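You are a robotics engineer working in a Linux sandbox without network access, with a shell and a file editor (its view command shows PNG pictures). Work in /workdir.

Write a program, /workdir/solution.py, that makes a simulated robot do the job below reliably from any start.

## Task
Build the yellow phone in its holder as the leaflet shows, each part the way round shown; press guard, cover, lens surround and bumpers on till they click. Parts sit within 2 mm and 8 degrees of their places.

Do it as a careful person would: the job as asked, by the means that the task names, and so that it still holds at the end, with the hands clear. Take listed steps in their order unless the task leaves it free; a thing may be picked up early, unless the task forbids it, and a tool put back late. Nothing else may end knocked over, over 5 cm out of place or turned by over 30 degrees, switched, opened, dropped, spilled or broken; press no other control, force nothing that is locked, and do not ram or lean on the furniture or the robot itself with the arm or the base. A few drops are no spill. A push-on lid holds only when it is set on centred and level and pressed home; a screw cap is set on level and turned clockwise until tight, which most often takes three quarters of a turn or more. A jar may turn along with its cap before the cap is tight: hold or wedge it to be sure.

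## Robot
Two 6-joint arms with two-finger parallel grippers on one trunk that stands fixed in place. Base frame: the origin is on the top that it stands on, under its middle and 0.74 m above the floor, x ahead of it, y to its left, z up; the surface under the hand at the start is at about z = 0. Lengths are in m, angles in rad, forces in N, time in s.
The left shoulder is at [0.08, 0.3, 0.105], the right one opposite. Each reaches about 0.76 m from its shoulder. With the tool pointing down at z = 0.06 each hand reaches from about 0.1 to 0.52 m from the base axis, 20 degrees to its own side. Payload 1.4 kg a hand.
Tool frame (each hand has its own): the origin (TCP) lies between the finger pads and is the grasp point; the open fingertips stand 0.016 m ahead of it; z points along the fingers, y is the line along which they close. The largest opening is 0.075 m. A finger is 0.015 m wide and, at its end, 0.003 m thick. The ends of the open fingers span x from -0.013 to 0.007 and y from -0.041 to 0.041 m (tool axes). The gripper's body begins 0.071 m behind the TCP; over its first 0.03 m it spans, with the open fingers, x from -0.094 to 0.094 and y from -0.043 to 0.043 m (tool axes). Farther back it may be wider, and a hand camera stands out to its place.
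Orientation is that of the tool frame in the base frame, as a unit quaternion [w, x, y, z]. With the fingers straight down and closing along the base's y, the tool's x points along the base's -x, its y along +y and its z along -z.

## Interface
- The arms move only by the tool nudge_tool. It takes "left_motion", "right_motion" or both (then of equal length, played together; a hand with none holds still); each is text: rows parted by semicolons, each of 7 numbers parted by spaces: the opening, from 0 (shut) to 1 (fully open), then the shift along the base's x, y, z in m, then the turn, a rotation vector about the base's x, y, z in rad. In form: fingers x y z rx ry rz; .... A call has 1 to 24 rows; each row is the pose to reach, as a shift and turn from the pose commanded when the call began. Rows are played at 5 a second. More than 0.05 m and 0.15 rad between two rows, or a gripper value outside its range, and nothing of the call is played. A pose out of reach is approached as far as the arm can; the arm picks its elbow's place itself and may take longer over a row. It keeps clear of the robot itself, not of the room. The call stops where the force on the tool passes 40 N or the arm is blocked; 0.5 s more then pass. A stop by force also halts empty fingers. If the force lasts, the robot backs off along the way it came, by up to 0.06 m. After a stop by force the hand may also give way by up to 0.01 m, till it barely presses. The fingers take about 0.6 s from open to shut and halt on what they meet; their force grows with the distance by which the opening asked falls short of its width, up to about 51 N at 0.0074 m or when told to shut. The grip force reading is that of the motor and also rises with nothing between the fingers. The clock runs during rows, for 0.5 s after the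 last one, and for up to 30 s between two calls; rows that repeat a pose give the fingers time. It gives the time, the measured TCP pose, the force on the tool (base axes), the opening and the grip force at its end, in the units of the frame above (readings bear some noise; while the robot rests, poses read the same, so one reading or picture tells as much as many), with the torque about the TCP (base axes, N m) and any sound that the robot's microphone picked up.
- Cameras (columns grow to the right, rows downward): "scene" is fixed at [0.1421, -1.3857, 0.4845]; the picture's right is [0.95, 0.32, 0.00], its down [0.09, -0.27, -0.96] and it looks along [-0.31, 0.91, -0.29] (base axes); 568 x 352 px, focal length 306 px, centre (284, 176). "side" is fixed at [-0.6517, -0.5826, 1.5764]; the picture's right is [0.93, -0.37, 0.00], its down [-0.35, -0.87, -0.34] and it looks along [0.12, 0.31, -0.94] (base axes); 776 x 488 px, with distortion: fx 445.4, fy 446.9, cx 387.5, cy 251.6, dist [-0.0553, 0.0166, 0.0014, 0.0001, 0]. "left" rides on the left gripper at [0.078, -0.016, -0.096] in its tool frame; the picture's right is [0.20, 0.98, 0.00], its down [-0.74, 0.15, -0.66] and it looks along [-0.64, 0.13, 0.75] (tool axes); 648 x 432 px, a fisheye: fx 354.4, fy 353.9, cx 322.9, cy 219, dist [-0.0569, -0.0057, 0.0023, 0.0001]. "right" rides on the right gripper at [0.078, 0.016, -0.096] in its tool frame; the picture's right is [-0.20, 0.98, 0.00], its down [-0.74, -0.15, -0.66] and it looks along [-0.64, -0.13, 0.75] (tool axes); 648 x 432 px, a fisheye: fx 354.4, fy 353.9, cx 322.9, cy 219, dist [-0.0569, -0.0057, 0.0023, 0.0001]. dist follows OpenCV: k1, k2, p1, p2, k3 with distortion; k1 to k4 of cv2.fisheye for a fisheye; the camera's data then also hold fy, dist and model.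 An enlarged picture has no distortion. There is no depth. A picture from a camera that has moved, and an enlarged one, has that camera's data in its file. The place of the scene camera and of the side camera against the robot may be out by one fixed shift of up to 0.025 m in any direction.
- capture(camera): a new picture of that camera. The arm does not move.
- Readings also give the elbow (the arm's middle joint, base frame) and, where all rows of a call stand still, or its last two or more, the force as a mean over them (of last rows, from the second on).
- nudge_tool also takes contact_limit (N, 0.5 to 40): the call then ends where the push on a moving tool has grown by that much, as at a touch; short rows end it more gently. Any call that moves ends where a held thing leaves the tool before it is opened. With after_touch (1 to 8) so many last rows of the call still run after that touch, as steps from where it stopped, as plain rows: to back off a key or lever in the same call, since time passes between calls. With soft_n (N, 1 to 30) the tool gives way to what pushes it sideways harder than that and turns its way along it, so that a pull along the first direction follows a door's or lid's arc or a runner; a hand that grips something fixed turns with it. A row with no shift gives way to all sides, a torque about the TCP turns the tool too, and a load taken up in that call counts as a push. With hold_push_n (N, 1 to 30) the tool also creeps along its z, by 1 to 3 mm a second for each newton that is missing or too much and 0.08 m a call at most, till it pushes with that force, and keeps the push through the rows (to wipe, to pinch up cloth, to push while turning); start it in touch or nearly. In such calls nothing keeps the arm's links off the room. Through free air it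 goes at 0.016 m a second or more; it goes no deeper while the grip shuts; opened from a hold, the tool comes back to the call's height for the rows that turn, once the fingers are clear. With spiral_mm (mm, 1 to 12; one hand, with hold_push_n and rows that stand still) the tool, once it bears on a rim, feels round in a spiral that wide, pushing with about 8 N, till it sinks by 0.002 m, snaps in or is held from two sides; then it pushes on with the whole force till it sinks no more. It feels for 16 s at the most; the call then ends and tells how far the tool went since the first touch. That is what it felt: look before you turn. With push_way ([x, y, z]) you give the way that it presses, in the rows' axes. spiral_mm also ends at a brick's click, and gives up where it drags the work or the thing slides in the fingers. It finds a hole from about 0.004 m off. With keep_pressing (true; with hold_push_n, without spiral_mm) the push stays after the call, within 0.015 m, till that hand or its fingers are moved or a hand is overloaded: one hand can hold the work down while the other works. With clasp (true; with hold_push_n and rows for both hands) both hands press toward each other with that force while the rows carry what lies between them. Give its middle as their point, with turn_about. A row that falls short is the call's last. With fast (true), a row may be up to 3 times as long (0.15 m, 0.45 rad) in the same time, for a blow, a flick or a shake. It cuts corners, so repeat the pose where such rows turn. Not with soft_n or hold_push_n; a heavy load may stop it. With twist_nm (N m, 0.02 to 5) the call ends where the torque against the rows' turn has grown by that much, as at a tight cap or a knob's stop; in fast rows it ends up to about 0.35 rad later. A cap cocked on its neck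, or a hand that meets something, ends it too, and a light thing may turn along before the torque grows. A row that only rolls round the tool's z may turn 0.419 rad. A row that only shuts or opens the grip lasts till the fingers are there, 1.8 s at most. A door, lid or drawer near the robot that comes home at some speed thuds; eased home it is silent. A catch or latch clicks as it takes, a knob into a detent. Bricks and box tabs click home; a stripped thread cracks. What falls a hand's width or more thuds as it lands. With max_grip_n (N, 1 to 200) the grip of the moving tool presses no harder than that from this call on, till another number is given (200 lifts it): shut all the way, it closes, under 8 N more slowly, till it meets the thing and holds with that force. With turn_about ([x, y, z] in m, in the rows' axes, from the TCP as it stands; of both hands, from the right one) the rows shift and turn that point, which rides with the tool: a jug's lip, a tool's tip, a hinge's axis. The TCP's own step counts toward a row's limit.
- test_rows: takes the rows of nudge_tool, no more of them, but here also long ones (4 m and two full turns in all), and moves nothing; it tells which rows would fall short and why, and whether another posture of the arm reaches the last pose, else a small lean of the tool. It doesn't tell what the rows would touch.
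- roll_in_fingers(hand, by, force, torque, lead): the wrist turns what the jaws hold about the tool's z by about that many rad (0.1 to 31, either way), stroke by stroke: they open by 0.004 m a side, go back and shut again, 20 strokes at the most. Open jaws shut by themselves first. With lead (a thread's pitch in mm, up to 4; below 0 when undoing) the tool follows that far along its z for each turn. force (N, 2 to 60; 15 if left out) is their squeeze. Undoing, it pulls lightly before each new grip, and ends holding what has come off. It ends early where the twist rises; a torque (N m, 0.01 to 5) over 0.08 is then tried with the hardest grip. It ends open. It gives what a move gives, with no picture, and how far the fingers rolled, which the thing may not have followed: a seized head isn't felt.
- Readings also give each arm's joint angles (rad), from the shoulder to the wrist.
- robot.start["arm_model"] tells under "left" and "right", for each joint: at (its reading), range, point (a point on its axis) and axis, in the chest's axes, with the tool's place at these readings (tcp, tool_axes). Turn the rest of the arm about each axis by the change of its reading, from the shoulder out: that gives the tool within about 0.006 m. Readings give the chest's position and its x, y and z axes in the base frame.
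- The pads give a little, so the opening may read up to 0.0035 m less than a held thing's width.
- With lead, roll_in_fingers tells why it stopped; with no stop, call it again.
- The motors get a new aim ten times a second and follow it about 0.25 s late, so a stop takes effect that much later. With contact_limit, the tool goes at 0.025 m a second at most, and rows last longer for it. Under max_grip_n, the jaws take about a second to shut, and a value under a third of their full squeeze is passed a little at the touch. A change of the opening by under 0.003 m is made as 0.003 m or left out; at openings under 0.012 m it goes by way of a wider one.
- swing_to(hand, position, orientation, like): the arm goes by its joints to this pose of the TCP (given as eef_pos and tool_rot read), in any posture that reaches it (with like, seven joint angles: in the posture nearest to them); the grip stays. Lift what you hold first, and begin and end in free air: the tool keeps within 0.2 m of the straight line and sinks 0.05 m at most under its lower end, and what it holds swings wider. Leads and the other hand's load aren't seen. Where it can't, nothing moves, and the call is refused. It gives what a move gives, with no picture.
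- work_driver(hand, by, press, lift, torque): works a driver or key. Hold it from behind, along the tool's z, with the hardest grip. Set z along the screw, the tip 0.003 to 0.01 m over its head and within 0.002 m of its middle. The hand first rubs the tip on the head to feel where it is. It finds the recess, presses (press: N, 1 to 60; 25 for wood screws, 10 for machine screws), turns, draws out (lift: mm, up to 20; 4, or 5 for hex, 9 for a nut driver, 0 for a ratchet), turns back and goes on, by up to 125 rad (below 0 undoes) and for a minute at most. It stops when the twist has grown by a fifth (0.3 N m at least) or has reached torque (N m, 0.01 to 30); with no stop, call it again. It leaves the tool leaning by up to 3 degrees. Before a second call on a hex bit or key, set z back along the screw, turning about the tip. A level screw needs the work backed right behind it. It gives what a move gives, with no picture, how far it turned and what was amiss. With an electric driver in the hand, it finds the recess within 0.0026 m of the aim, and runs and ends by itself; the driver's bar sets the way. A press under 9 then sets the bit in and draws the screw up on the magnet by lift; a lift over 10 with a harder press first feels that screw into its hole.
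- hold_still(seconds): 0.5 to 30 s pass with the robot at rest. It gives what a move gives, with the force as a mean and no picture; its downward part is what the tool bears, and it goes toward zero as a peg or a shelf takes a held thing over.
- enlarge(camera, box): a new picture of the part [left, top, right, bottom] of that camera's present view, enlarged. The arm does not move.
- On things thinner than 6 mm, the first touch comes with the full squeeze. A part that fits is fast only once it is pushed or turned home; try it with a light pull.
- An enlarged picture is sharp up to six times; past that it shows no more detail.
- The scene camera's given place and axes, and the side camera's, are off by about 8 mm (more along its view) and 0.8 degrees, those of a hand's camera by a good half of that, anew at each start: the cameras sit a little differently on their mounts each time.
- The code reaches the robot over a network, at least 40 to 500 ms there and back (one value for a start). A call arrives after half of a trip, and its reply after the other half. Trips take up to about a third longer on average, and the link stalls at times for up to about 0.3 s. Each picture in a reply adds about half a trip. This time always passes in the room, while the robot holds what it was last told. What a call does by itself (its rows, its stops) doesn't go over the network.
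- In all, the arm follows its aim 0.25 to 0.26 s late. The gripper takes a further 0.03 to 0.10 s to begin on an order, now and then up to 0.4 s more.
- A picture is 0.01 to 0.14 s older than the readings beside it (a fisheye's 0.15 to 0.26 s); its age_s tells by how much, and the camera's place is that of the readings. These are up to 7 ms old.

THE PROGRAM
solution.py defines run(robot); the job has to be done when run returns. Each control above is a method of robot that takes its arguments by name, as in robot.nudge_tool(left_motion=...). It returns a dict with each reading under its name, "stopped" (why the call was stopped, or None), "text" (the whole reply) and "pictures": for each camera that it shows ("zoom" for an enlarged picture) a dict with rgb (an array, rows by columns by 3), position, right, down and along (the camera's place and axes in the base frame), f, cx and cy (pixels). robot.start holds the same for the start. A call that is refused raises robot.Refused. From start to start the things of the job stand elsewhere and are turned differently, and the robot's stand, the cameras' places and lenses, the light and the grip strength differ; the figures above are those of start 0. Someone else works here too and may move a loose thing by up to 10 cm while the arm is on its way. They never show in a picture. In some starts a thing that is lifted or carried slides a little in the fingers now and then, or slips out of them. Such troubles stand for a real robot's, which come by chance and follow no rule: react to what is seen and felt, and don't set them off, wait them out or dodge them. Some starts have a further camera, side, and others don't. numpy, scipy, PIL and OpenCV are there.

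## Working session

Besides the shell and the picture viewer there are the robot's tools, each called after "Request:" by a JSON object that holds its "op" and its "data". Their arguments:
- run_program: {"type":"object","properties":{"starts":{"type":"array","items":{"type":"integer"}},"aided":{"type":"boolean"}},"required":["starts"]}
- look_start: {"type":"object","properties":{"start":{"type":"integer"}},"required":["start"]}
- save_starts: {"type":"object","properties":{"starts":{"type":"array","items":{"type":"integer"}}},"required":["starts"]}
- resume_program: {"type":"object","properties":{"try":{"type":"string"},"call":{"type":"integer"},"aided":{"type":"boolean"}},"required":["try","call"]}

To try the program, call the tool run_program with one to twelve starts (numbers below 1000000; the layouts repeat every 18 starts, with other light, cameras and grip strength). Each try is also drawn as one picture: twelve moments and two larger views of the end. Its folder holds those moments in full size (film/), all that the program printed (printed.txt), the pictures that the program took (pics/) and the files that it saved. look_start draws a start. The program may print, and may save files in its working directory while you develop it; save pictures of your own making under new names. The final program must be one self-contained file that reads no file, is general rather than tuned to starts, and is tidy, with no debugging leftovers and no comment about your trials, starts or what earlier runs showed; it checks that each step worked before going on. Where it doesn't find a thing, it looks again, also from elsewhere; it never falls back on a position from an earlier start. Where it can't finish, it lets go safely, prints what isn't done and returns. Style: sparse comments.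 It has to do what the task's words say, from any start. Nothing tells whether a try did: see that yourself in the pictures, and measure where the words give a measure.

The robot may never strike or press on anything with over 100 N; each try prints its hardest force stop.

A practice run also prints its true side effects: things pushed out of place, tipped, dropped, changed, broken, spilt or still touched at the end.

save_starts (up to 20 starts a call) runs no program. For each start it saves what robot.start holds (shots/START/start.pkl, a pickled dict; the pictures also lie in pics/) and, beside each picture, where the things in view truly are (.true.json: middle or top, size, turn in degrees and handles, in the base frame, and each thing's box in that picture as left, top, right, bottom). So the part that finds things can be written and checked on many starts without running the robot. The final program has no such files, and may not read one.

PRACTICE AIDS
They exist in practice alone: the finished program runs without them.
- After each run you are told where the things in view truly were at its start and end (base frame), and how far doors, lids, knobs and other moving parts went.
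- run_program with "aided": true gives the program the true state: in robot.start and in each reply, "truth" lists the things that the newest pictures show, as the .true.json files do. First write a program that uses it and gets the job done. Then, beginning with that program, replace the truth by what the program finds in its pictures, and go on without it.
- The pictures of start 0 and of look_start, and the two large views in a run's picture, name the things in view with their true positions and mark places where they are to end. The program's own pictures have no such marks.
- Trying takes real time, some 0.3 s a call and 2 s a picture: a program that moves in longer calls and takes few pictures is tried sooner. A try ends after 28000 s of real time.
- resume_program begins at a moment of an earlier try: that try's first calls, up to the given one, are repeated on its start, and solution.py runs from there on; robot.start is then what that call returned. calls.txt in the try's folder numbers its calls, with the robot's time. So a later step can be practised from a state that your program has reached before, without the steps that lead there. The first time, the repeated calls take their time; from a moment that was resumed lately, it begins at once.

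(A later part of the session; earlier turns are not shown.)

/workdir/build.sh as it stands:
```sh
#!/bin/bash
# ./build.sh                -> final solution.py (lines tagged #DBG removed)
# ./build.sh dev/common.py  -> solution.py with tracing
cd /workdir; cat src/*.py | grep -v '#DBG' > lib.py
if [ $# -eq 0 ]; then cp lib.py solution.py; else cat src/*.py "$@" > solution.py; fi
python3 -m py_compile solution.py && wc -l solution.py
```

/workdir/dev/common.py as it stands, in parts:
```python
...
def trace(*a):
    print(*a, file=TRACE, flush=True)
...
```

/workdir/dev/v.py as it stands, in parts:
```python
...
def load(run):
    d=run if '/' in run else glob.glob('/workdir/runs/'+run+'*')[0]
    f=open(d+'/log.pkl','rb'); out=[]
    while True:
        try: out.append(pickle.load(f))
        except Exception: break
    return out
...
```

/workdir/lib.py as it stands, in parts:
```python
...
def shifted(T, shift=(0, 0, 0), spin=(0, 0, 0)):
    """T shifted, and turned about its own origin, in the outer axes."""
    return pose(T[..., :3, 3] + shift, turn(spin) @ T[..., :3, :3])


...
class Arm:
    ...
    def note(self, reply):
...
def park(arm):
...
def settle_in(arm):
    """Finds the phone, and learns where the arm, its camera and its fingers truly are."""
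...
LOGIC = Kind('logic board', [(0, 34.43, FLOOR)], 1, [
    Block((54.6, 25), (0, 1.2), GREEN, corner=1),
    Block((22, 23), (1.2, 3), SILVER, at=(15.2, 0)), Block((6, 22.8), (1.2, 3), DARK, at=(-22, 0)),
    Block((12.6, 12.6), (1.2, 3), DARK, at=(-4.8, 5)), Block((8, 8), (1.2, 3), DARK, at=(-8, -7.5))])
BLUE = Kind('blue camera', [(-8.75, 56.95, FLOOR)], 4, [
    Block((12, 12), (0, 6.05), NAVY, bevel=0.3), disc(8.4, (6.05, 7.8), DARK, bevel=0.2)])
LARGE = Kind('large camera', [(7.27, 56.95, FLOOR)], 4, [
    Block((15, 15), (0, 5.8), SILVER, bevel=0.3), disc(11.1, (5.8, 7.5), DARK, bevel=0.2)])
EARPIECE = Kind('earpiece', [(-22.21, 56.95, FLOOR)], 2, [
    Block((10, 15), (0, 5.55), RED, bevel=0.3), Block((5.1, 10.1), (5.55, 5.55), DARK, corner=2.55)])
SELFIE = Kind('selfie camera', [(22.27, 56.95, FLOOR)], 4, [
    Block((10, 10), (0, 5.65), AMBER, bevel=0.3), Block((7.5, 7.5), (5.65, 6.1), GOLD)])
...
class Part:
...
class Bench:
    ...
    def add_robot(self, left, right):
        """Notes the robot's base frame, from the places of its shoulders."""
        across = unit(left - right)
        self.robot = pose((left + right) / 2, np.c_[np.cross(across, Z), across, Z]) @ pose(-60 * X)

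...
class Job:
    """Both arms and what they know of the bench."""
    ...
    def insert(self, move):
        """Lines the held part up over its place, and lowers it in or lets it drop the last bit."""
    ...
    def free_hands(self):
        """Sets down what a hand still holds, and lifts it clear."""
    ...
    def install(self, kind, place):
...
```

```bash
cd /workdir && grep -l "arm_model" dev/*.py; ls runs | sed 's/_start.*//' | sort -u | tr '\n' ' '; cat src/e_arm.py src/f_locate.py
```

```text
dev/base0.py
002 003 004 005 006 007 008 009 010 011 012 013 014 015 016 017 018 019 020 021 022 023 024 025 026 027 028 029 033 034 035 036 037 038 039 040 041 042 043 044 045 

TIP = pose(16.85 * Z)
OPEN, CRUISE = 75.0, 42.0


def reading_pose(reply, side):
    w, x, y, z = reply[side + '_tool_rot']
    return pose(np.array(reply[side + '_eef_pos']) * 1000, Rotation.from_quat([x, y, z, w]).as_matrix()) @ TIP


def body_distance(points):
    """The distance to the arms' feet and shoulders and to the post between them, in the base frame."""
    low, high = np.array([[(62, 228, 0), (94, 275, 0), (0, 0, 0), (-7, 0, 0)],
                          [(62, 372, 44), (94, 325, 150), (0, 0, 42), (-7, 0, 400)]])
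    points = np.where(Y, abs(points), points)[..., None, :]
    return (norm(points - np.clip(points, low, high)) - (39, 20, 50, 18)).min(-1)


class Chain:
    """The joints of one arm, as read. Works on stacks of postures too."""

    def __init__(self, start, side):
        m = {k: np.array(v) for k, v in start['arm_model'][side].items()}
        self.used = norm(m['axis']) > 0.5
        self.zero, self.limits = m['at'][self.used], m['range'][self.used]
        chest = np.array(start['chest position']) * 1000
        self.points, self.axes = m['point'][self.used] * 1000 + chest, unit(m['axis'][self.used])
        self.tool = pose(m['tcp'] * 1000 + chest, Rotation.from_matrix(m['tool_axes'].T).as_matrix()) @ TIP

    def forward(self, q):
        """The tool's pose and its Jacobian."""
        T = pose(np.zeros(q.shape[:-1] + (3,)))
        axes, points = [], []
        for i, (axis, point) in enumerate(zip(self.axes, self.points)):
            axes.append(T[..., :3, :3] @ axis)
            points.append(T[..., :3, :3] @ point + T[..., :3, 3])
            R = turn(axis * (q[..., i:i + 1] - self.zero[i]))
            T = T @ pose(point - R @ point, R)
        T = T @ self.tool
        columns = [np.concatenate([np.cross(a, T[..., :3, 3] - p), a], -1) for a, p in zip(axes, points)]
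        return T, np.stack(columns, -1)

    def inverse(self, T, q=None):
        """Joint angles for T, and whether they reach it."""
        if q is None:
            q = np.zeros(T.shape[:-2] + (6,)) + self.zero
            wrist = (T @ (inv(self.tool) @ np.r_[self.points[5], 1]))[..., :3] - self.points[0]
            bearing = np.arctan2(wrist[..., 1], wrist[..., 0])
            roll = np.arctan2(-T[..., 0, 1], T[..., 1, 1]) - bearing
            q[..., 0] = bearing * self.axes[0, 2]
            q[..., 5] = ((roll + np.pi) % (2 * np.pi) - np.pi) * np.sign(self.axes[5, 2])
        for _ in range(16):
            now, J = self.forward(q)
            scale = np.array([1, 1, 1, 200, 200, 200])
            miss, J = gap(T, now) * scale, J * scale[:, None]
            if abs(miss).max() < 0.005:
                break
            Jt = np.swapaxes(J, -1, -2)
            step = np.linalg.solve(Jt @ J + 4 * np.eye(6), Jt @ miss[..., None])[..., 0]
            q = q + step * np.minimum(1, 0.4 / (abs(step).max(-1, keepdims=True) + 1e-9))
        return q, abs(miss).max(-1) < 0.1

    def margin(self, q):
        """The angle left to a joint's limit or to the stretched elbow."""
        return np.minimum(np.minimum(q - self.limits[:, 0], self.limits[:, 1] - q).min(-1), (q[..., 2] - 0.5) / 2)

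    def room(self, q, opening):
        """Roughly, the room left between the hand and the robot's own body."""
        T, y = self.forward(q)[0], opening / 2
        balls = np.array([(-4, y, -20, 13), (0, y + 11, -68, 15), (96, 30, -100, 0), (-57, y - 7, -82, 38), (-5, 20, -98, 25)])
        balls = np.vstack([balls, balls * (1, -1, 1, 1)])
        return (body_distance(balls[:, :3] @ np.swapaxes(T[..., :3, :3], -1, -2) + T[..., None, :3, 3]) - balls[:, 3]).min(-1)


class Arm:
    """One arm with its camera. Poses are true ones, in the work axes."""

    # Joint offsets, sag of the three pitch joints, the camera's turn on its mount, the base's shift.
    DOUBT = np.r_[8 * DEG, [3 * DEG] * 5, [4 * DEG / 1000] * 3, [0.4 * DEG] * 3, 40, 40, 2]

    def __init__(self, robot, side, relief):
        self.robot, self.side, self.relief = robot, side, relief
        self.out = 1 if side == 'left' else -1
        self.chain = Chain(robot.start, side)
        self.lens = {k: v for k, v in robot.start['pictures'][side].items() if k != 'rgb'}
        self.lens_pose = inv(reading_pose(robot.start, side)) @ self.picture_pose(self.lens)
        self.base = pose()
        self.errors = np.zeros(len(self.DOUBT))
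        self.sightings, self.barred = [], []
        self.balance = [np.array([0.455, 1, 1.43])]
        self.local = np.zeros(6)
        self.grip, self.load = OPEN, None
        self.parked = self.clicked = self.height_known = False
        self.note(robot.start)
        self.aim = self.read

    @staticmethod
    def picture_pose(p):
        return pose(p['position'] * 1000, Rotation.from_matrix(np.c_[p['right'], p['down'], p['along']]).as_matrix())

    def note(self, reply):
        self.reply = reply
        joints = np.array(reply[self.side + '_joint angles'])[self.chain.used]
        self.read = reading_pose(reply, self.side)
        # The joints give the orientation more finely than the rounded quaternion.
        self.read[:3, :3] = self.chain.forward(joints)[0][:3, :3]
        self.q = self.chain.inverse(self.read, joints)[0]
        self.opening = reply[self.side + '_opening'] * 1000
        self.force = np.array(reply[self.side + '_ft_force'])
        self.clicked |= any('heard' in line and ('snap' in line or 'click' in line) for line in reply['text'].split('\n'))

    def bend(self, q, errors):
        bend = np.zeros(q.shape) + errors[:6]
        bend[..., 1:4] += errors[6:9] * self.chain.forward(q)[1][..., 2, 1:4]
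        return bend

    def true_pose(self, q, errors):
        return self.base @ pose(errors[12:]) @ self.chain.forward(q + self.bend(q, errors))[0]

    def mount(self, errors):
        return pose(R=turn(errors[9:12])) @ self.lens_pose

    @property
    def tool(self):
        return shifted(self.true_pose(self.q, self.errors), self.local[:3], self.local[3:])

    @property
    def camera(self):
        return self.tool @ self.mount(self.errors)

    @property
    def shoulder(self):
        return apply(self.base, (self.chain.points[0] + self.errors[12:]) * (1, 1, 0))

    def joints_for(self, T):
        """The readings at which the tool truly is at T, and their margin to the limits."""
        T = inv(self.base @ pose(self.errors[12:])) @ shifted(T, -self.local[:3], -self.local[3:])
        true, reached = self.chain.inverse(T)
        q = true - self.bend(true - self.bend(true, self.errors), self.errors)
        return q, np.where(reached, self.chain.margin(q), -9)

    def ease(self, T, opening):
        """The margin at poses, to the robot's body too; there is none near a pose that the robot would not take."""
        q, margin = self.joints_for(T)
        margin = np.minimum(margin, (self.chain.room(q, opening) + 6) / 400)
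        for bar in self.barred:
            margin[(norm(T[:, :2, 3] - bar[:2, 3]) < 25) & ((T * bar)[:, :3, :3].sum((1, 2)) > 2.85)] = -9
        return margin

    def unhidden(self, T, point):
        """From which of these poses the robot's own body does not hide a point."""
        rays = point + ((T @ self.lens_pose)[:, :3, 3] - point) * np.linspace(0, 1, 12)[:, None, None]
        room = body_distance(apply(inv(self.base), rays) - self.errors[12:])
        return room.min(0) > np.minimum(room[0] - 5, 3)

    def bar(self, T):
        self.barred.append(T)
        raise Trouble(f'the {self.side} hand did not get to {T[:3, 3].round()}')

    def calibrate(self):
        """Fits the arm's errors to the camera poses that were seen."""
        q, seen, weights = (np.array(column) for column in zip(*self.sightings))

        def misses(errors):
            tools = self.true_pose(q, errors)
            miss = weights @ gap(seen @ inv(self.mount(errors)), tools)[..., None]
            return np.r_[miss.ravel(), errors / self.DOUBT]

        self.errors = least_squares(misses, self.errors, x_scale=self.DOUBT, loss='soft_l1', f_scale=2.5).x

    def rows(self, path, grip):
        steps = gap(np.array(path) @ inv(TIP), self.aim @ inv(TIP)) / [1000, 1000, 1000, 1, 1, 1]
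        return {self.side + '_motion': ';'.join(' '.join(f'{v:.5f}' for v in (grip / OPEN, *step)) for step in steps)}

    def allows(self, poses, grip):
        """Asks the robot whether the hand can go through these poses."""
        q, margins = self.joints_for(poses)
        return margins.min() > 0 and 'short' not in self.robot.test_rows(**self.rows(self.chain.forward(q)[0], grip))['text']

    def play(self, path, grip=None, **options):
        """Plays read poses as rows, and keeps track of what is commanded."""
        self.grip = self.grip if grip is None else grip
        self.note(self.robot.nudge_tool(**self.rows(path, self.grip), **options))
        whole = not (self.reply['stopped'] or 'out of reach' in self.reply['text'])
        self.aim, self.parked = path[-1] if whole else self.read, False
        if self.load and self.opening < max(self.load.width / 3, self.load.width - 7):
            self.load.part.T, part, self.load = self.tool @ self.load.hold, self.load.part, None
            raise Slipped(part)
        return whole

    def reading_for(self, T):
        q, margin = self.joints_for(T)
        if margin < -0.1:
            raise Trouble(f'the {self.side} hand cannot reach {T[..., :3, 3].round()}')
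        return self.chain.forward(q)[0]

    def line(self, T, grip=None, pace=30.0, rest=0, **options):
        """A short straight move."""
        step = gap(self.reading_for(T), self.aim)
        n = int(np.clip(np.ceil(max(norm(step[:3]) / pace, norm(step[3:]) / 0.12)), 1, 24 - rest))
        path = [shifted(self.aim, *(step * k / n).reshape(2, 3)) for k in range(1, n + 1)]
        return self.play(path + path[-1:] * rest, grip, **options)

    def travel(self, T, grip=None, rest=1):
        """A move by the joints that sinks no lower than its ends and goes round what is in the way."""
        self.local = np.zeros(6)
        outline = np.vstack([hand_points(0, self.opening, 2)] + ([self.load.outline] if self.load else []))
        goal, share = self.reading_for(T), np.linspace(0, 1, 200)

        def bulge(need):
            return np.clip((need - 200 * abs(share - share[:, None])).max(1), 0, 400 * np.minimum(share, 1 - share))[:, None]

        for attempt in range(4):
            q0, q1 = self.chain.inverse(self.aim, self.q)[0], self.chain.inverse(goal)[0]
            q = q0 + (q1 - q0) * share[:, None]
            true = self.true_pose(q, self.errors)
            rise = (true[0, 2, 3] + (true[-1, 2, 3] - true[0, 2, 3]) * share - true[:, 2, 3])[:, None] * Z
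            aside = bulge(20 + 10 * attempt - self.chain.room(q, max(self.opening, grip or 0))) * X
            climb = bulge(self.relief.lift(shifted(true, rise + aside), outline, COVER_TOP + 5) + 4) * Z
            path = shifted(self.chain.forward(q)[0], rise + aside + climb)
            steps = gap(path[1:] @ inv(TIP), path[:-1] @ inv(TIP))
            length = np.r_[0, np.cumsum(np.maximum(norm(steps[:, :3]) / (30 if self.load else 42), norm(steps[:, 3:]) / 0.12))]
            n = max(int(np.ceil(length[-1])), 1)
            rows = list(path[np.searchsorted(length, length[-1] * np.arange(1, n) / n)]) + [goal] * (1 + rest)
            whole = self.play(rows[:24], grip) and len(rows) <= 24
            if whole or attempt and norm(gap(goal, self.read) * (1, 1, 1, 99, 99, 99)) < 12:
                return
        self.bar(T)

    def rise(self, height, grip=None, pace=12.0):
        """Draws the hand up, keeping the fingers in their own planes."""
        way = Z - self.tool[:3, 1] * self.tool[2, 1]
        poses = shifted(self.tool, np.linspace(1, 0.1, 10)[:, None] * height * way / way[2])
        self.line(poses[np.argmax(self.joints_for(poses)[1] > -0.02)], grip, pace)

    def circle(self, T, radii, rise=0.7):
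        """Goes round T at the given radii."""
        step = gap(self.reading_for(T), self.aim)
        if norm(step[:3]) > 20 or norm(step[3:]) > 0.08:
            self.line(T, pace=8)
        angles = np.arange(len(radii)) * np.pi / 2
        ways = np.c_[np.cos(angles), np.sin(angles), rise * np.cos(angles + 1)] * np.array(radii)[:, None]
        return self.play(list(shifted(self.reading_for(T), ways)))

    def settle(self, T, within=0.45, rise=0.7, radius=4.0):
        """Comes to rest at T; dying circles free the joints from their friction.

        A lasting miss is taken for sag and made up for, unless that does not help, as when the hand is caught.
        """
        sag = np.zeros((2, 3))
        for k in range(4):
            self.circle(T, np.linspace(radius, 0, 16), rise)
            miss = gap(self.aim, self.read).reshape(2, 3)
            if norm(miss[0]) < within:
                return True
            if miss[0, 2] < -2.8 or k and norm(miss[0]) > 1.6 and norm(sag[0]) > 1:
                self.aim = shifted(self.aim, *sag)
                return False
            step = miss / (1 + 2.25 / (miss[0] @ miss[0]))
            self.aim, sag = shifted(self.aim, *-step), sag + step
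        return True

    def fingers(self, grip, **options):
        return self.play([self.aim] * 2, grip, **options)

    def look(self, point=None, radius=40.0):
        """A picture of the whole view, or an enlarged one of so many mm round a point."""
        if point is None:
            return View(self.robot.capture(camera=self.side)['pictures'][self.side], self.camera)
        whole = View(self.lens, self.camera)
        size = np.array(self.robot.start['pictures'][self.side]['rgb'].shape[1::-1])
        half = np.clip(radius * whole.f[0] / norm(point - whole.eye), 54, 200)
        middle = np.clip(whole.project(np.asarray(point, float)), half, size - half)
        area = [int(v) for v in (*(middle - half), *(middle + half))]
        return View(self.robot.enlarge(camera=self.side, box=area)['pictures']['zoom'], self.camera)

    def hand_solids(self, tool=None, margin=0.5):
        return placed(finger_solids(self.opening, margin), self.tool if tool is None else tool)

    def hand_hulls(self, tool):
        return [apply(tool, points) for points in finger_hulls(self.opening, 0.3)]

    def find_fingers(self):
        """Sets the camera's place on the hand from a picture of the open fingers."""
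        view = self.look(self.tool[:3, 3], 64)
        view.T = self.lens_pose
        points, tangents, outward = finger_edges(OPEN)

        def contrast(inner, _, outer):
            return (outer - inner).mean(-1) * (inner.max(-1) < 150)

        def edges(T):
            return apply(T, points), tangents @ T[:3, :3].T, outward @ T[:3, :3].T, np.ones(len(points)), contrast

        shifts = np.mgrid[-15:16:1.5, -15:16:1.5, -27:28:3].reshape(3, -1).T @ view.T[:3, :3].T
        image = view.smooth(0.5 * view.pixels_per_mm(0 * Z))
        inner, outer = (sample(image, view.project(points + side * outward + shifts[:, None])) for side in (-1.2, 1.2))
        scores = np.clip(contrast(inner, None, outer), -20, 25).mean(1)
        doubt = doubt_in(view.T, (5, 5, 9), [0.45] * 3)
        starts = pose(shifts[np.argsort(-scores)[:6]])
        best = max((Fit(view, edges, T, doubt, (3, 2, 1, 0.6, 0.4), pose()) for T in starts), key=lambda fit: fit.support)
        trace('fingers %.2f' % best.support, best.T[:3, 3] @ view.T[:3, :3])  #DBG
        if best.support > 0.7:
            self.lens_pose = inv(best.T) @ self.lens_pose
        return best.support > 0.7

    def fit_rig(self, view, doubt, reaches, trust=(1, 0.2, 0), covered=False, others=()):
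        """The tool's pose that puts the rim, the mat's edge and its grid where the view shows them."""
        tool, hand = view.T @ inv(self.mount(self.errors)), finger_solids(self.opening, 0.7)

        def edges(A):
            T = A @ inv(tool)
            eye = apply(inv(T), view.eye)
            sets = rim_edges(eye, covered), mat_edges(eye), GRID
            rows = np.vstack([np.c_[s, np.full(len(s), k)] for k, s in enumerate(sets) if trust[k]])
            points = apply(T, rows[:, :3])
            rows = rows[view.inside(view.project(points)) & (unit(points - view.eye) @ view.T[:3, 2] > 0.65)]
            rows = rows[~hidden(rows[:, :3], eye, placed(hand, inv(T) @ tool) + list(others))]
            normals, kind = rows[:, 3:6] @ T[:3, :3].T, rows[:, 6].astype(int)
            return (apply(T, rows[:, :3]), np.cross(T[:3, 2], normals), normals, np.array(trust)[kind],
                    rig_contrast(kind))

        fit = Fit(view, edges, tool, doubt, reaches, grain=0.2 if trust[2] else 0)
        fit.T = tool @ inv(fit.T) @ tool
        return fit

    def note_sighting(self, fit):
        """Adds a pose that was seen to the calibration."""
        play = np.diag([0.6, 0.6, 0.4, 0.12 * DEG, 0.12 * DEG, 0.12 * DEG]) ** 2
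        seen = inv(fit.information + np.diag([1e-4] * 3 + [1] * 3))
        self.sightings.append((self.q, fit.T @ self.mount(self.errors), np.linalg.cholesky(inv(play + seen)).T))
        self.calibrate()


def find_phone(arm):
    """Candidates for the phone's pose in the present axes, from the yellow ring in a wide view."""
    view = arm.look()
    mm = 2.0
    colours, points, seen = view.from_above(arm.tool[:3, 3] * (1, 1, 0) + Z * RIM, (700, 700), mm)
    yellow = np.clip(yellowness(colours) / 60 - 0.5, 0, 1) * seen
    yellow = cv2.GaussianBlur(yellow.astype(np.float32), (0, 0), 1.2)
    grid = np.stack(np.mgrid[-45:46, -45:46, :1], -1).reshape(-1, 3) * mm
    found = []
    for yaw in np.arange(-90, 90, 6) * DEG:
        depth = clearance(grid @ turn(Z * yaw), [OUTER.planes()[:-2]]).reshape(91, 91)
        ring, beside = abs(depth + 2) < 4, (depth < -10) | (abs(depth - 12) < 4)
        match = cv2.filter2D(yellow, -1, ring / ring.sum() - beside / beside.sum(), borderType=cv2.BORDER_CONSTANT)
        cell = np.unravel_index(match.argmax(), match.shape)
        found.append((match.max(), pose(points[cell] * (1, 1, 0), turn(Z * yaw))))
    return view, [T for _, T in sorted(found, key=lambda f: -f[0])[:4]]


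def facing(arm, point, height, rolls, leans=(0, 0.2, -0.25, 0.4, -0.5, 0.6, 0.8)):
    """Tool poses that point at the point from that far, with the least lean for each roll; then lesser ones."""
    way = point - arm.shoulder
    bearing = turn(Z * np.arctan2(way[1], way[0]))
    distances = sorted({height, 70, 100, 150}, key=lambda distance: abs(distance - height))
    for distance, beyond, roll in product(distances, (0, 25, 60), rolls):
        R = bearing @ turn(-Y * np.array(leans)[:, None]) @ turn(Z * roll) @ DOWN
        poses = pose(point + beyond * bearing[:, 0] - R[:, :, 2] * distance, R)
        clear = arm.relief.lift(poses, hand_points(0, OPEN, 0), COVER_TOP) < -8
        yield from poses[(arm.ease(poses, OPEN) > 0.06) & clear & arm.unhidden(poses, point)][:1]


def tiles(arm, robot):
    """Points and rolls for views that together show an arm's side of the bench, and the table round its foot."""
    grid = [np.array([x, y * arm.out, MAT_TOP]) for y in (0, 140, 280) for x in (155, 25, -105, -235)]
    grid = [(point, 0) for point in grid if apply(inv(robot), point)[0] > 175 and norm(point - arm.shoulder) > 190]
    ring = [(165, 410, 0), (215, 290, 0), (130, 345, -1.5), (125, 270, 1.5), (130, 175, 1.5), (150, 60, 0)]
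    return grid + [(apply(robot, (x, y * arm.out, MAT_TOP)), roll * arm.out) for x, y, roll in ring]


def park(arm):
    if not arm.parked:
        if arm.tool[2, 3] < 70:
            arm.rise(80 - arm.tool[2, 3], pace=25)
        aside = pose((270, 440 * arm.out, 135), turn(Z * 0.6 * arm.out) @ turn(-0.2 * Y) @ DOWN)
        arm.travel(arm.true_pose(arm.chain.inverse(aside)[0], arm.errors), OPEN, rest=0)
        arm.parked = True


def settle_in(arm):
    """Finds the phone, and learns where the arm, its camera and its fingers truly are."""
    reaches = (12, 8, 5, 3, 1.5, 1, 0.7)
    fingers_found = False
    for x, y, yaw in ((270, 110, -0.65), (300, 250, -0.2), (200, 20, -1.0), (380, 150, -0.4)) * 2:
        arm.travel(pose((x, y * arm.out, 130), turn(Z * yaw * arm.out) @ DOWN), OPEN)
        fingers_found = fingers_found or arm.find_fingers()
        view, candidates = find_phone(arm)
        fits = []
        for T in candidates:
            arm.base = inv(T)
            view.T = arm.camera
            fits.append((arm.fit_rig(view, [15] * 3 + [4 * DEG] * 3, reaches), arm.base))
        fit, arm.base = max(fits, key=lambda f: f[0].count)
        if fingers_found and fit.support > 0.7 and fit.count > 150:
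            break
        arm.base = pose()
    else:
        raise Trouble(f'the {arm.side} hand did not find the phone')
    whole = fit.T @ inv(arm.read)
    spin = turn(Z * np.arctan2(whole[1, 0], whole[0, 0]))
    arm.base = pose((fit.T[:3, 3] - spin @ arm.read[:3, 3]) * (1, 1, 0), spin)
    arm.note_sighting(fit)
    for y, height, roll, lean in ((30, 50, 0, 0.45), (40, 50, 1.2, 0), (40, 45, 0, 0), (20, 55, -1.2, 0)):
        T = next(facing(arm, np.array([0, y * arm.out, RIM]), height, [roll], lean + np.array([0, 0.2, 0.4])), None)
        if T is not None:
            arm.travel(T)
            fit = arm.fit_rig(arm.look(), [6] * 3 + [1.5 * DEG] * 3, reaches)
            if fit.support > 0.7:
                arm.note_sighting(fit)
```

```bash
cd /workdir && cat src/h_bench.py; grep -n "" runs/045_start245/calls.txt | sed -n '1,6p;615,665p' | cut -c1-120 | tr '\n' '|'
```

```text
class Part:
    def __init__(self, kind, T):
        self.kind, self.T, self.seated = kind, T, False
        self.worth = self.share = self.support = 0.0
        self.covariance = None

    @property
    def middle(self):
        return apply(self.T, self.kind.middle)

    @property
    def solids(self):
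        return placed(self.kind.shape.solids, self.T)

    @property
    def sure(self):
        return self.seated or self.support > 0.5 and self.worth > 20 * self.kind.radius

    @property
    def flat(self):
        return abs(self.T[2, :3]).max() > 0.9997 or (self.kind is BUMPER and abs(self.T[2, 2]) < 0.025)

    @property
    def bottom(self):
        return apply(self.T, self.kind.hull)[:, 2].min()

    def overlaps(self, other):
        """Whether two found parts claim the same room."""
        return any((abs(apply(inv(p.T), q.middle) - p.kind.middle) < p.kind.middle + p.kind.size * (0.5, 0.5, 0) + 4).all()
                   for p, q in ((self, other), (other, self)))

    def among(self, parts):
        return any(other.kind is self.kind and self.overlaps(other) for other in parts)


class Relief:
    """The height of everything that is in the hands' way, on a fine grid."""

    CORNER, CELL = np.array([-400, -520]), 0.5

    def __init__(self, z=None):
        self.z = np.zeros((1800, 2080), np.float32) if z is None else z.copy()

    def paint(self, points, height, cut=False):
        cells = (points[:, :2] - self.CORNER) / self.CELL - 0.5
        low = np.clip(cells.min(0).astype(int) - 1, 0, None)
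        area = self.z[low[0]:int(cells[:, 0].max()) + 2, low[1]:int(cells[:, 1].max()) + 2]
        if area.size:
            mask = np.zeros(area.shape, np.uint8)
            cv2.fillConvexPoly(mask, cv2.convexHull((16 * (cells - low)[:, ::-1]).astype(np.int32)), 1, shift=4)
            area[mask > 0] = height if cut else np.maximum(area[mask > 0], height)

    def add(self, part):
        for block in part.kind.shape.blocks:
            if block.z[1] > block.z[0] and not block.hollow:
                points = apply(part.T, block.hull())
                self.paint(points, points[:, 2].max())

    def at(self, points):
        cells = ((points[..., :2] - self.CORNER) / self.CELL).astype(int)
        return self.z[np.clip(cells[..., 0], 0, len(self.z) - 1), np.clip(cells[..., 1], 0, self.z.shape[1] - 1)]

    def lift(self, poses, points, floor=0.0):
        """How far the points, carried by each pose, have to rise to be clear."""
        points = points @ np.swapaxes(poses[..., :3, :3], -1, -2) + poses[..., None, :3, 3]
        return (np.maximum(self.at(points), floor) - points[..., 2]).max(-1)


class Bench:
    """What is known of the work place."""

    def __init__(self):
        self.parts, self.stands, self.leaflet, self.robot = [], [], None, None
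        self.fixed = Relief()
        self.fixed.paint(MAT.hull(), MAT_TOP)
        for block in HOLDER + [OUTER]:
            self.fixed.paint(block.hull(), block.z[1])
        self.fixed.paint(INNER.hull(), LEDGE, cut=True)
        self.fixed.paint(BAY.hull(), PARTITION, cut=True)
        for kind in (LOGIC, BATTERY):
            self.fixed.paint(apply(kind.places[0], kind.hull * 0.95), FLOOR, cut=True)

    def add_robot(self, left, right):
        """Notes the robot's base frame, from the places of its shoulders."""
        across = unit(left - right)
        self.robot = pose((left + right) / 2, np.c_[np.cross(across, Z), across, Z]) @ pose(-60 * X)

    def open_to_view(self, points):
        """Which points lie on the part of the table that is in front of the robot."""
        local = apply(inv(self.robot), points)
        return (local[..., 0] > 55) & (body_distance(local) > -8) & (abs(points[..., 1]) < 420)

    def add_leaflet(self, foot):
        """The leaflet leans back from its foot, away from the robot."""
        self.leaflet = apply(foot, [(LEAFLET_LEAN * max(z - LEAFLET_FOOT, 0), y, z)
                                    for z in np.linspace(0, 265, 40) for y in (-214, 214)])
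        for depth in np.arange(0, 190, 1.0):
            self.fixed.paint(apply(foot, [(x, y, 0) for x in (depth - 0.5, 200) for y in (-216, 216)]),
                             LEAFLET_FOOT + 1.04 * depth / LEAFLET_LEAN + 1)

    def lacks(self, kind):
        return sum(part.kind is kind for part in self.parts) < len(kind.places)

    def loose(self, kind):
        return [part for part in self.parts if part.kind is kind and not part.seated]

    def add(self, part):
        self.parts.append(part)
        raised = not part.kind.chunky and part.T[2, 2] > 0.999 and abs(part.T[2, 3] - STAND) < 1
        if raised and self.fixed.at(part.middle) <= MAT_TOP and not any(
                norm(bar.mean(0) - part.middle) < 0.7 * part.kind.radius for bar in self.stands):
            self.add_stand(part)

    def add_stand(self, part):
        """A flat part that lies raised has two bars under it, which stay."""
        size = part.kind.size[:2]
        long = size == size.max()
        for end in (0.29, -0.29):
            bar = Block(np.where(long, 5, size + (8 if part.kind is SURROUND else -5)), (MAT_TOP - STAND, 0), None,
                        at=long * size * end)
            self.stands.append(apply(part.T, bar.hull()))
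            self.fixed.paint(self.stands[-1], STAND)

    def relief(self, *without):
        relief = Relief(self.fixed.z)
        for part in self.parts:
            if part not in without:
                relief.add(part)
        return relief

    def solids(self, near, reach, *without):
        """What may hide things round a point."""
        solids = [s for part in self.parts if part not in without
                  and norm(part.middle[:2] - near[:2]) < reach + part.kind.radius for s in part.solids]
        if OUTER.covers(near[None])[0] and near[2] < COVER_TOP:
            solids += WALLS
        return solids + [MAT.planes()] * int(near[2] < MAT_TOP - 1)

    def scenery(self, without):
        """Known things as corner points, their colours, and whether they hide all that came before."""
        greys = [DARK, SLATE, SILVER, PALE, WHITE]
        if self.leaflet is not None:
            yield self.leaflet[4:], ALL_COLOURS, False
            yield self.leaflet[:6], greys, False
        for points in self.stands + [block.hull() for block in HOLDER]:
            yield points, greys[2:], False
        yield OUTER.hull(), greys + [ORANGE, AMBER, GOLD], False
        yield BAY.hull()[:4], greys, True
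        for kind in (LOGIC, BATTERY):
            yield apply(kind.places[0], kind.body.hull()[:4] * 0.8), greys[2:], True
        for part in sorted(self.parts, key=lambda part: part.middle[2]):
            if part not in without:
                yield apply(part.T, part.kind.hull), part.kind.colours + [SILVER] * (part.kind is BATTERY), False
                if part.kind is COVER and part.T[2, 2] > 0:
                    yield apply(part.T, COVER.body.hull() * (0.96, 0.98, 1)), [SLATE, DARK], True
                    for stud in COVER.shape.blocks[2:6]:
                        yield apply(part.T, stud.hull()), [SILVER, PALE], False
1:1 1.9 s nudge_tool|2:2 4.1 s nudge_tool|3:3 4.3 s enlarge|4:4 4.9 s capture|5:5 7.6 s nudge_tool|6:6 7.8 s capture|615:615 1437.8 s nudge_tool|616:616 1438.0 s enlarge|617:617 1444.2 s nudge_tool|618:618 1445.4 s nudge_tool|619:619 1445.6 s enlarge|620:620 1454.9 s nudge_tool|621:621 1456.0 s nudge_tool|622:622 1456.3 s enlarge|623:623 1466.0 s nudge_tool|624:624 1469.4 s nudge_tool|625:625 1470.5 s nudge_tool|626:626 1470.8 s enlarge|627:627 1472.5 s nudge_tool|628:628 1474.5 s nudge_tool|629:629 1478.4 s nudge_tool|630:630 1482.3 s nudge_tool|631:631 1486.3 s nudge_tool|632:632 1488.2 s nudge_tool|633:633 1490.0 s nudge_tool|634:634 1491.7 s nudge_tool|635:635 1492.9 s nudge_tool|636:636 1493.8 s nudge_tool|637:637 1495.3 s nudge_tool|638:638 1496.5 s nudge_tool|639:639 1496.7 s enlarge|640:640 1502.5 s nudge_tool|641:641 1503.6 s nudge_tool|642:642 1503.9 s enlarge|643:643 1512.5 s nudge_tool|644:644 1513.7 s nudge_tool|645:645 1513.9 s enlarge|646:646 1523.0 s nudge_tool|647:647 1526.2 s nudge_tool|648:648 1527.3 s nudge_tool|649:649 1527.6 s enlarge|650:650 1529.3 s nudge_tool|651:651 1531.2 s nudge_tool|652:652 1535.2 s nudge_tool|653:653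 1539.1 s nudge_tool|654:654 1543.1 s nudge_tool|655:655 1547.0 s nudge_tool|656:656 1549.6 s nudge_tool|657:657 1551.3 s nudge_tool|658:658 1553.7 s nudge_tool|659:659 1555.2 s nudge_tool|660:660 1556.3 s nudge_tool|661:661 1556.5 s enlarge|662:662 1562.1 s nudge_tool|663:663 1563.2 s nudge_tool|664:664 1563.5 s enlarge|665:665 1571.8 s nudge_tool|
```

Request:
{"op": "save_starts", "data": {"starts": [245]}}

```text
shots/245: start.pkl, pics/000_scene.true.json, pics/000_right.true.json, pics/000_left.true.json, pics/000_side.true.json
```

```bash
cd /workdir && grep -n "enlarge" runs/045_start245/calls.txt | awk -F'[: ]' '$1>600 && $1<760{printf "%s ", $1}'; echo; grep -n "test_rows" runs/045_start245/calls.txt | awk -F'[: ]' '{printf "%s ", $1}'; echo; grep -n "FLOOR\|PARTITION\|LEDGE\|^RIM\|INNER\|BAY\|OUTER" src/d_rig.py src/b_shapes.py | head -20; grep -n "def hand_points" -A22 src/*.py
```

```text
602 607 616 619 622 626 639 642 645 649 661 664 667 672 675 678 681 686 689 692 695 700 713 716 721 733 738 749 754 
468 669 683 697 718 735 751 767 783 797 814 831 850 866 883 899 916 930 
src/d_rig.py:3:MAT_TOP, FLOOR, PARTITION, LEDGE, RIM = 9.0, 13.3, 17.2, 21.7, 23.5
src/d_rig.py:5:OUTER = Block((66, 140), (MAT_TOP, RIM), None, corner=8.1)
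src/d_rig.py:6:INNER = Block((60.06, 134.72), (LEDGE, RIM), None, corner=5.67)
src/d_rig.py:7:BAY = Block((56.4, 130.4), (PARTITION, LEDGE), None)
src/d_rig.py:9:WALLS = [box(*sorted((x * s, 33 * s)), -66, 66, 0, z) for s in (1, -1) for x, z in ((28.2, LEDGE), (30, RIM))] + [
src/d_rig.py:10:    box(-29, 29, *sorted((y * s, 70 * s)), 0, z) for s in (1, -1) for y, z in ((65.2, LEDGE), (67.4, RIM))]
src/d_rig.py:22:    P, N, _ = OUTER.outline(1.5)
src/d_rig.py:24:    Q, M, _ = INNER.outline(1.5)
src/d_rig.py:26:    return np.vstack([np.c_[P + Z * RIM, N][far], np.c_[Q + Z * np.where(wall_shows, LEDGE, RIM)[:, None], -M]])
src/d_rig.py:92:def hand_points(width, opening, margin):
src/d_rig.py-93-    """Points round the room that the hand takes while it opens from one width to another."""
src/d_rig.py-94-    rows = []
src/d_rig.py-95-    for up in (0, 1, 2, 3.5, 5.5, 8, 12, 17, 24):
src/d_rig.py-96-        front, back, thick = finger_section(up)
src/d_rig.py-97-        xs = np.linspace(back - margin, front + margin, 8 if up < 1 else 5)
src/d_rig.py-98-        ys = np.linspace(width / 2 + 0.3, opening / 2 + thick + margin, 4 if up < 1 else 3)
src/d_rig.py-99-        rows += [(x, side * y, -up) for x in xs for y in ys for side in (1, -1)
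src/d_rig.py-100-                 if up < 1 or x in xs[[0, -1]] or y == ys[-1]]
src/d_rig.py-101-    return np.array(rows + [(x, y * (opening / 2 + side + margin), margin - up)
src/d_rig.py-102-                            for x, up, side in PROFILE for y in np.linspace(-1, 1, 7)])
```

```bash
cd /workdir && python3 - <<'E'
import pickle,base64,zlib,numpy as np
s=pickle.load(open('shots/245/start.pkl','rb'))
print(s.keys())
def plain(x):
    if isinstance(x,dict): return {k:plain(v) for k,v in x.items() if k not in('rgb','truth')}
    if isinstance(x,np.ndarray): return ('A',x.tolist())
    if isinstance(x,(list,tuple)): return [plain(v) for v in x]
    if isinstance(x,np.generic): return x.item()
    return x
p=plain(s)
open('dev/s245.py','w').write('\n\nSTART0 = '+repr(p)+'\nSHAPE0 = '+repr(s['pictures']['left']['rgb'].shape)+'\n')
E
cat > dev/e46.py <<'E'


def thaw(x):
    if isinstance(x, dict): return {k: thaw(v) for k, v in x.items()}
    if isinstance(x, tuple): return np.array(x[1])
    return x
class Spy:
    def __init__(s, r):
        s._r, s.start, s.Refused = r, thaw(START0), r.Refused
        for p in s.start['pictures'].values(): p['rgb'] = np.zeros(SHAPE0, np.uint8)
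    def __getattr__(s, n):
        def call(**k):
            r = getattr(s._r, n)(**k)
            if r.get('truth'):
                TRUTH[0] = r['truth']
                t = next((t for t in r['truth'] if 'selfie' in t['name']), None)
                if t and repr(t.get('middle')) + repr(t.get('tilt')) != LAST[0]:
                    LAST[0] = repr(t.get('middle')) + repr(t.get('tilt'))
                    trace('TRUE', {k: v for k, v in t.items() if k not in ('box', 'name', 'size')})
            return r
        return call
LAST = [None]
def resumed(robot):
    spy = Spy(robot); job = Job(spy)
    for arm in job.arms:
        r = spy.hold_still(seconds=0.5)
        p = np.array(r[arm.side + '_eef_pos']) + (0, 0, 0.03)
        arm.note(r); T = shifted(arm.read, 30 * Z)
        r = spy.swing_to(hand=arm.side, position=[float(v) for v in p], orientation=[float(v) for v in r[arm.side + '_tool_rot']])
        arm.note(r); arm.aim = T
    for arm, other in zip(job.arms, job.arms[::-1]):
        park(other); settle_in(arm)
    job.bench.add_robot(*(arm.shoulder for arm in job.arms))
    for kind in (LOGIC, BLUE, LARGE, EARPIECE):
        part = Part(kind, kind.places[0].copy()); part.seated = True; job.bench.parts.append(part)
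    job.bench.parts.append(Part(SELFIE, shifted(SELFIE.places[0], 2 * Z)))
    return job
def _run(robot):
    global PATIENCE
    PATIENCE = 500
    job = resumed(robot)
    try:
        job.install(SELFIE, SELFIE.places[0]); print('DONE')
    except Lost as e:
        trace('LOST', e); print('LOST', e)
    job.free_hands(); [park(a) for a in job.arms]
E
python3 - <<'E'
import sys; sys.path.insert(0,'/workdir/dev')
from ed import *
print(open('/workdir/dev/ed.py').read())
E
sed -i 's/PATIENCE = 500/PATIENCE = 90/' dev/e46.py; ./build.sh dev/common.py dev/s245.py dev/e46.py
```

```text
dict_keys(['stopped', 'text', 'clock', 'left_eef_pos', 'left_tool_rot', 'left_ft_force', 'left_torque', 'left_opening', 'left_grasp_force', 'left_joint angles', 'left_elbow', 'right_eef_pos', 'right_tool_rot', 'right_ft_force', 'right_torque', 'right_opening', 'right_grasp_force', 'right_joint angles', 'right_elbow', 'chest position', 'chest axes', 'pictures', 'arm_model'])
def sub(path, old, new, count=1):
    path='/workdir/src/'+path if '/' not in path else path
    s=open(path).read()
    assert old in s, (path, old[:70])
    open(path,'w').write(s.replace(old,new,count))
def between(path, a, b, new):
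    path='/workdir/src/'+path if '/' not in path else path
    s=open(path).read(); i=s.index(a); j=s.index(b,i) if b else len(s)
    open(path,'w').write(s[:i]+new+s[j:])

2486 solution.py
```

Request:
{"op": "resume_program", "data": {"try": "runs/045_start245", "call": 713, "aided": true}}

```text
start 245: the program ran to its end; ended at 1847 s after 85 calls; force stops 0; side effects: none; picture: runs/047_start245/film.png
truly, at the start (base frame, m): large camera module middle [0.539, 0.048, 0.013], turned -12.0 degrees; blue camera module middle [0.556, -0.053, 0.004], turned 133.0 degrees; selfie camera module middle [0.412, 0.156, 0.012], turned -41.0 degrees; red earpiece middle [0.328, -0.119, 0.012], turned -56.0 degrees; vibration motor middle [0.282, -0.108, 0.012], turned -8.0 degrees; black loudspeaker middle [0.418, -0.197, 0.013], turned -43.0 degrees; green port board middle [0.365, -0.18, 0.018], turned -90.0 degrees; green logic board middle [0.45, 0.125, 0.018], turned -90.0 degrees; orange-banded battery middle [0.51, -0.127, 0.013], turned -109.0 degrees; white board guard middle [0.45, 0.195, 0.018], turned -90.0 degrees; ribbed back cover middle [0.48, -0.01, 0.019], turned -90.0 degrees; silver lens surround middle [0.465, -0.225, 0.018], turned -90.0 degrees; orange corner bumper middle [0.319, -0.234, 0.012], turned 68.0 degrees; orange corner bumper middle [0.267, -0.285, 0.003], turned 130.0 degrees; orange corner bumper middle [0.25, -0.147, 0.012], turned -20.0 degrees; yellow polishing cloth middle [0.458, -0.439, 0.016], its own corners [[0.453, -0.442, 0.001], [0.412, -0.531, 0.002], [0.473, -0.547, 0.009], [0.538, -0.322, 0.003]], 36% lying open
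truly, at the end (base frame, m): large camera module middle [0.377, 0.048, 0.017], turned -90.0 degrees; blue camera module middle [0.361, 0.047, 0.017], turned -180.0 degrees; selfie camera module middle [0.393, 0.048, 0.018], turned -126.0 degrees; red earpiece middle [0.347, 0.048, 0.016], turned -90.0 degrees; vibration motor middle [0.282, -0.108, 0.012], turned -8.0 degrees; black loudspeaker middle [0.418, -0.197, 0.013], turned -43.0 degrees; green port board middle [0.365, -0.18, 0.018], turned -90.0 degrees; green logic board middle [0.37, 0.024, 0.015], turned -90.0 degrees; orange-banded battery middle [0.51, -0.127, 0.013], turned -109.0 degrees; white board guard middle [0.45, 0.195, 0.018], turned -90.0 degrees; ribbed back cover middle [0.48, -0.01, 0.019], turned -91.0 degrees; silver lens surround middle [0.465, -0.225, 0.018], turned -90.0 degrees; orange corner bumper middle [0.206, 0.086, 0.003], turned -63.0 degrees; orange corner bumper middle [0.319, -0.234, 0.012], turned 68.0 degrees; orange corner bumper middle [0.267, -0.285, 0.003], turned 130.0 degrees; orange corner bumper middle [0.25, -0.147, 0.012], turned -20.0 degrees
LOST the selfie camera is not in its place
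```

```bash
cd /workdir; cut -c1-220 runs/047_start245/trace.txt | tail -75
```

```text
.1740 l 11  [ 9.8 65.4 71.8] off [ 3.6 -1.9  0.5] [ 0.2 -0.1  0. ] F [-3.5  2.7 -1.9] op 75.0  
.1741 l 2  [10.  64.5 72. ] off [ 3.4 -1.   0.3] [0.3 0.  0. ] F [-0.5  0.4 -0.8] op 75.0  
  rig 0.99 134 [-0.16 -0.22  0.33] [ 0.06  0.04 -0.07] sd [0.18 0.31 0.54]
  inspect selfie camera [23.4 57.3 18.3] t90 y-91 w199 sh0.24 su0.72
  [pic 0 inspect]
.1746 l 11  [21.5 56.4 73.9] off [ 0.8  0.5 -0.5] [-0.1  0.2  0.3] F [-4.5  3.3 -1.4] op 75.0  
.1748 l 2  [22.3 56.6 74.2] off [-0.1  0.4 -0.8] [-0.1  0.3  0.3] F [-1.7  0.6  0.2] op 75.0  
  rig 0.82 175 [ 0.2  -0.8   0.44] [-0.12  0.08  0.04] sd [0.32 0.42 0.26]
  inspect selfie camera [23.4 57.4 18.3] t90 y-89 w210 sh0.61 su0.70
  [pic 1 inspect]
.1754 l 11  [-102.   447.3  134.4] off [-1.  -1.8 -0.8] [-0.5  0.  -0.1] F [ 2.  -0.3 -0.4] op 75.0  
===== shove left [14.52 30.03 26.65] [ -2.04 -12.89  26.65] [ 0.59 -0.23 -0.78] 75.0
.1759 l 12  [13.8 28.9 47.5] off [ 0.7  1.2 -0.9] [ 0.1  0.1 -0.1] F [ 2.2 -1.8  0.8] op 75.0  
.1760 l 2  [13.7 28.5 47.4] off [ 0.8  1.5 -0.8] [ 0.2  0.1 -0.1] F [ 0.2 -0.5  1.3] op 75.0  
  rig 0.98 171 [-0.61 -1.22  0.93] [ 0.05  0.04 -0.43] sd [1.15 0.1  0.73]
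  track selfie camera [23.2 57.3 18.3] t90 y-90 w100 sh-0.18 su0.81 [-0.17 -0.12 -0.  ] [-0.    0.   -1.56]
  [pic 2 track]
.1764 l 16  [13.6 30.2 37.3] off [-0.   0.   0.4] [ 0.1  0.1 -0.3] F [ 0.6 -0.3  0.4] op 75.0  
.1767 l 9  [14.1 29.7 27.1] off [-0.5  0.5 -5.1] [ 0.4  0.4 -0.2] F [-0.1  0.7  0.3] op 75.0  
  ground 0.10077265938086555
.1768 l 3  [14.  29.8 27.4] off [-0.4  0.5 -0.2] [ 0.4  0.4 -0.2] F [-0.2  0.3 -0.1] op 75.0  
.1772 l 13  [ -2.6 -12.3  28.7] off [-0.4 -0.4 -1.6] [0.1 0.2 0. ] F [0.2 0.5 0.8] op 75.0  
.1773 l 1  [-2.2 -9.8 27.6] off [0.6 0.4 1.1] [-0.1  0.   0. ] F [ 0.6 -0.9 -0.6] op 75.0  
.1774 l 3  [ -3.7 -10.2  39.2] off [1.5 0.4 3.4] [-0.3 -0.2  0.2] F [-0.8  2.3 -0.7] op 75.0  
.1776 l 6  [-1.7 20.6 74. ] off [ 0.3  1.2 -1.8] [0.1 0.3 0. ] F [-3.7  1.8 -1.4] op 75.0  
.1777 l 2  [-1.5 20.7 74.2] off [ 0.1  1.1 -2. ] [0.1 0.3 0. ] F [-0.8  1.5 -0.1] op 75.0  
  rig 0.99 237 [-1.48  0.07 -0.35] [ 0.12  0.07 -0.02] sd [0.09 0.11 0.3 ]
  inspect selfie camera [23.5 57.3 18.2] t90 y90 w221 sh0.40 su0.78
  [pic 3 inspect]
.1782 l 11  [-1.8 21.  70. ] off [0.4 0.8 2.1] [-0.2  0.1  0.2] F [ 0.  -0.3  1. ] op 75.0  
.1783 l 2  [-1.8 20.8 70.1] off [0.4 1.  2. ] [-0.3  0.   0.2] F [ 1.4 -0.4 -0.7] op 75.0  
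  rig 0.98 248 [-0.54  0.05  0.14] [-0.06 -0.32 -0.2 ] sd [0.1  0.28 0.13]
  inspect selfie camera [23.6 57.4 18.2] t90 y89 w210 sh0.40 su0.75
  [pic 4 inspect]
.1789 l 12  [-99.4 447.9 134.9] off [-3.  -0.8 -0.8] [-0.2  0.2 -0.2] F [0.  0.2 0.1] op 75.0  
===== shove left [24.76 27.88 26.65] [ 24.2  -18.12  26.65] [ 0.63 -0.01 -0.78] 75.0
.1794 l 12  [24.2 28.5 49. ] off [ 0.6 -0.7 -2.4] [-0.3 -0.2  0.2] F [ 0.   1.5 -0.3] op 75.0  
.1795 l 2  [24.  28.2 49.1] off [ 0.8 -0.4 -2.5] [-0.3 -0.2  0.2] F [-1.1  0.6 -0.2] op 75.0  
  rig 1.00 180 [-1.04 -0.81 -0.18] [ 0.01  0.26 -0.28] sd [0.8  0.54 0.51]
  track selfie camera [23.2 57.2 18.2] t90 y91 w95 sh-0.13 su0.69 [-0.35 -0.06 -0.  ] [0.   0.   1.87]
  [pic 5 track]
.1800 l 16  [25.5 27.2 38.4] off [-0.1  0.5 -0.6] [ 0.1 -0.   0.1] F [-0.6  0.4  1.1] op 75.0  
.1802 l 9  [26.1 26.3 25.6] off [-0.7  1.5 -3.6] [ 0.3  0.2 -0. ] F [-0.2  0.5  0.3] op 75.0  
  ground -0.15382273382236278
.1804 l 3  [26.1 26.9 26.4] off [-0.7  0.9  0.8] [ 0.2  0.1 -0. ] F [-1.3  0.2 -0.2] op 75.0  
.1807 l 13  [ 24.7 -17.4  28.2] off [ 0.1 -0.8 -1.1] [ 0.2 -0.3 -0. ] F [-1.1  1.   0.6] op 75.0  
.1808 l 1  [ 24.5 -14.1  25.9] off [ 0.3 -0.3  2.3] [-0.2 -0.2 -0.1] F [ 0.8 -1.6  0.1] op 75.0  
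.1809 l 3  [ 23.6 -13.5  37.3] off [ 0.8 -0.6  3.7] [-0.1 -0.1  0.1] F [-0.3 -0.3 -1.5] op 75.0  
.1810 l 2 {'max_grip_n': 200} [ 23.6 -13.5  37.2] off [ 0.8 -0.7  3.8] [-0.1 -0.1  0.1] F [0.3 0.6 0.2] op 75.0  
.1811 l 1  [ 23.4 -13.4  40.3] off [ 0.2 -0.1  1.7] [-0.1 -0.1 -0. ] F [ 0.4  0.3 -0.7] op 75.0  
.1814 l 8  [13.5 18.8 72.9] off [ 0.9 -0.3 -0.8] [0.4 0.2 0.1] F [-5.3  3.9 -2. ] op 75.0  
.1815 l 2  [13.5 18.3 73.3] off [ 0.9  0.2 -1.2] [ 0.3  0.1 -0. ] F [-1.   0.5 -1.5] op 75.0  
  rig 0.99 208 [-1.05  0.18 -0.08] [ 0.08 -0.1  -0.17] sd [0.14 0.12 0.29]
  inspect selfie camera [23.5 57.3 18.3] t90 y-91 w289 sh0.49 su0.89
  [pic 6 inspect]
.1819 l 13  [-101.3  447.7  134.8] off [-0.4  0.6 -0.4] [-0.2  0.2  0. ] F [1.3 0.5 1.1] op 75.0  
===== shove left [24.45 27.79 26.65] [ 23.47 -18.2   26.65] [ 0.63 -0.01 -0.78] 75.0
.1824 l 12  [23.7 28.5 47.8] off [ 0.7 -0.7 -1.1] [0.1 0.2 0.2] F [ 0.3 -0.4  0.9] op 75.0  
.1826 l 2  [23.8 28.6 47.9] off [ 0.6 -0.8 -1.2] [0.  0.1 0.3] F [-0.8  0.3  0.1] op 75.0  
  rig 0.98 176 [-0.74 -1.13  0.08] [-0.04  0.25 -0.25] sd [0.84 0.53 0.51]
  track selfie camera [23.  57.2 18.3] t90 y-89 w113 sh-0.12 su0.73 [-0.49 -0.01 -0.  ] [0.   0.   2.12]
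  [pic 7 track]
.1830 l 16  [24.9 27.5 37.7] off [0.2 0.3 0.1] [ 0.1 -0.1 -0.1] F [-0.3  0.   0.1] op 75.0  
.1833 l 9  [25.4 27.1 27.5] off [-0.4  0.6 -5.5] [ 0.2 -0.1 -0.1] F [-0.3  0.2  2.2] op 75.0  
  ground -1.1172253288784901
.1834 l 4  [25.2 27.4 27.7] off [-0.1  0.3 -0.6] [ 0.1 -0.1 -0.1] F [-1.2  1.5  0.5] op 75.0  
.1838 l 13  [ 24.7 -18.2  28.2] off [-0.6 -0.1 -1.1] [-0.  -0.1 -0. ] F [-1.2  1.1  0.1] op 75.0  
.1838 l 1  [ 24.3 -15.7  26.3] off [0.4 0.5 1.9] [-0.3 -0.2 -0. ] F [ 0.6 -1.7  0.3] op 75.0  
.1840 l 3  [ 23.5 -14.8  37.1] off [ 0.8 -1.   4.2] [-0.2 -0.1 -0.1] F [ 0.5 -0.2 -1. ] op 75.0  
LOST the selfie camera is not in its place
.1841 l 2 {'max_grip_n': 200} [ 23.4 -15.   37. ] off [ 0.9 -0.8  4.3] [-0.2 -0.1 -0. ] F [-1.1  0.2 -0.6] op 75.0  
.1842 l 1  [ 23.3 -14.7  40.3] off [ 0.1 -0.4  1.7] [-0.2 -0.1 -0.1] F [0.1 0.4 0.9] op 75.0  
.1843 l 2  [ 23.3 -14.1  77.3] off [-0.1 -1.1  2.7] [-0.1 -0.   0.1] F [-2.1  2.6 -1.1] op 75.0  
.1846 l 13  [-99.3 450.7 134.1] off [-2.  -1.7  0.4] [-0.5  0.2 -0.1] F [0.8 0.4 0.1] op 75.0  
END real 695 s, cpu 19 s, 332 MB
```

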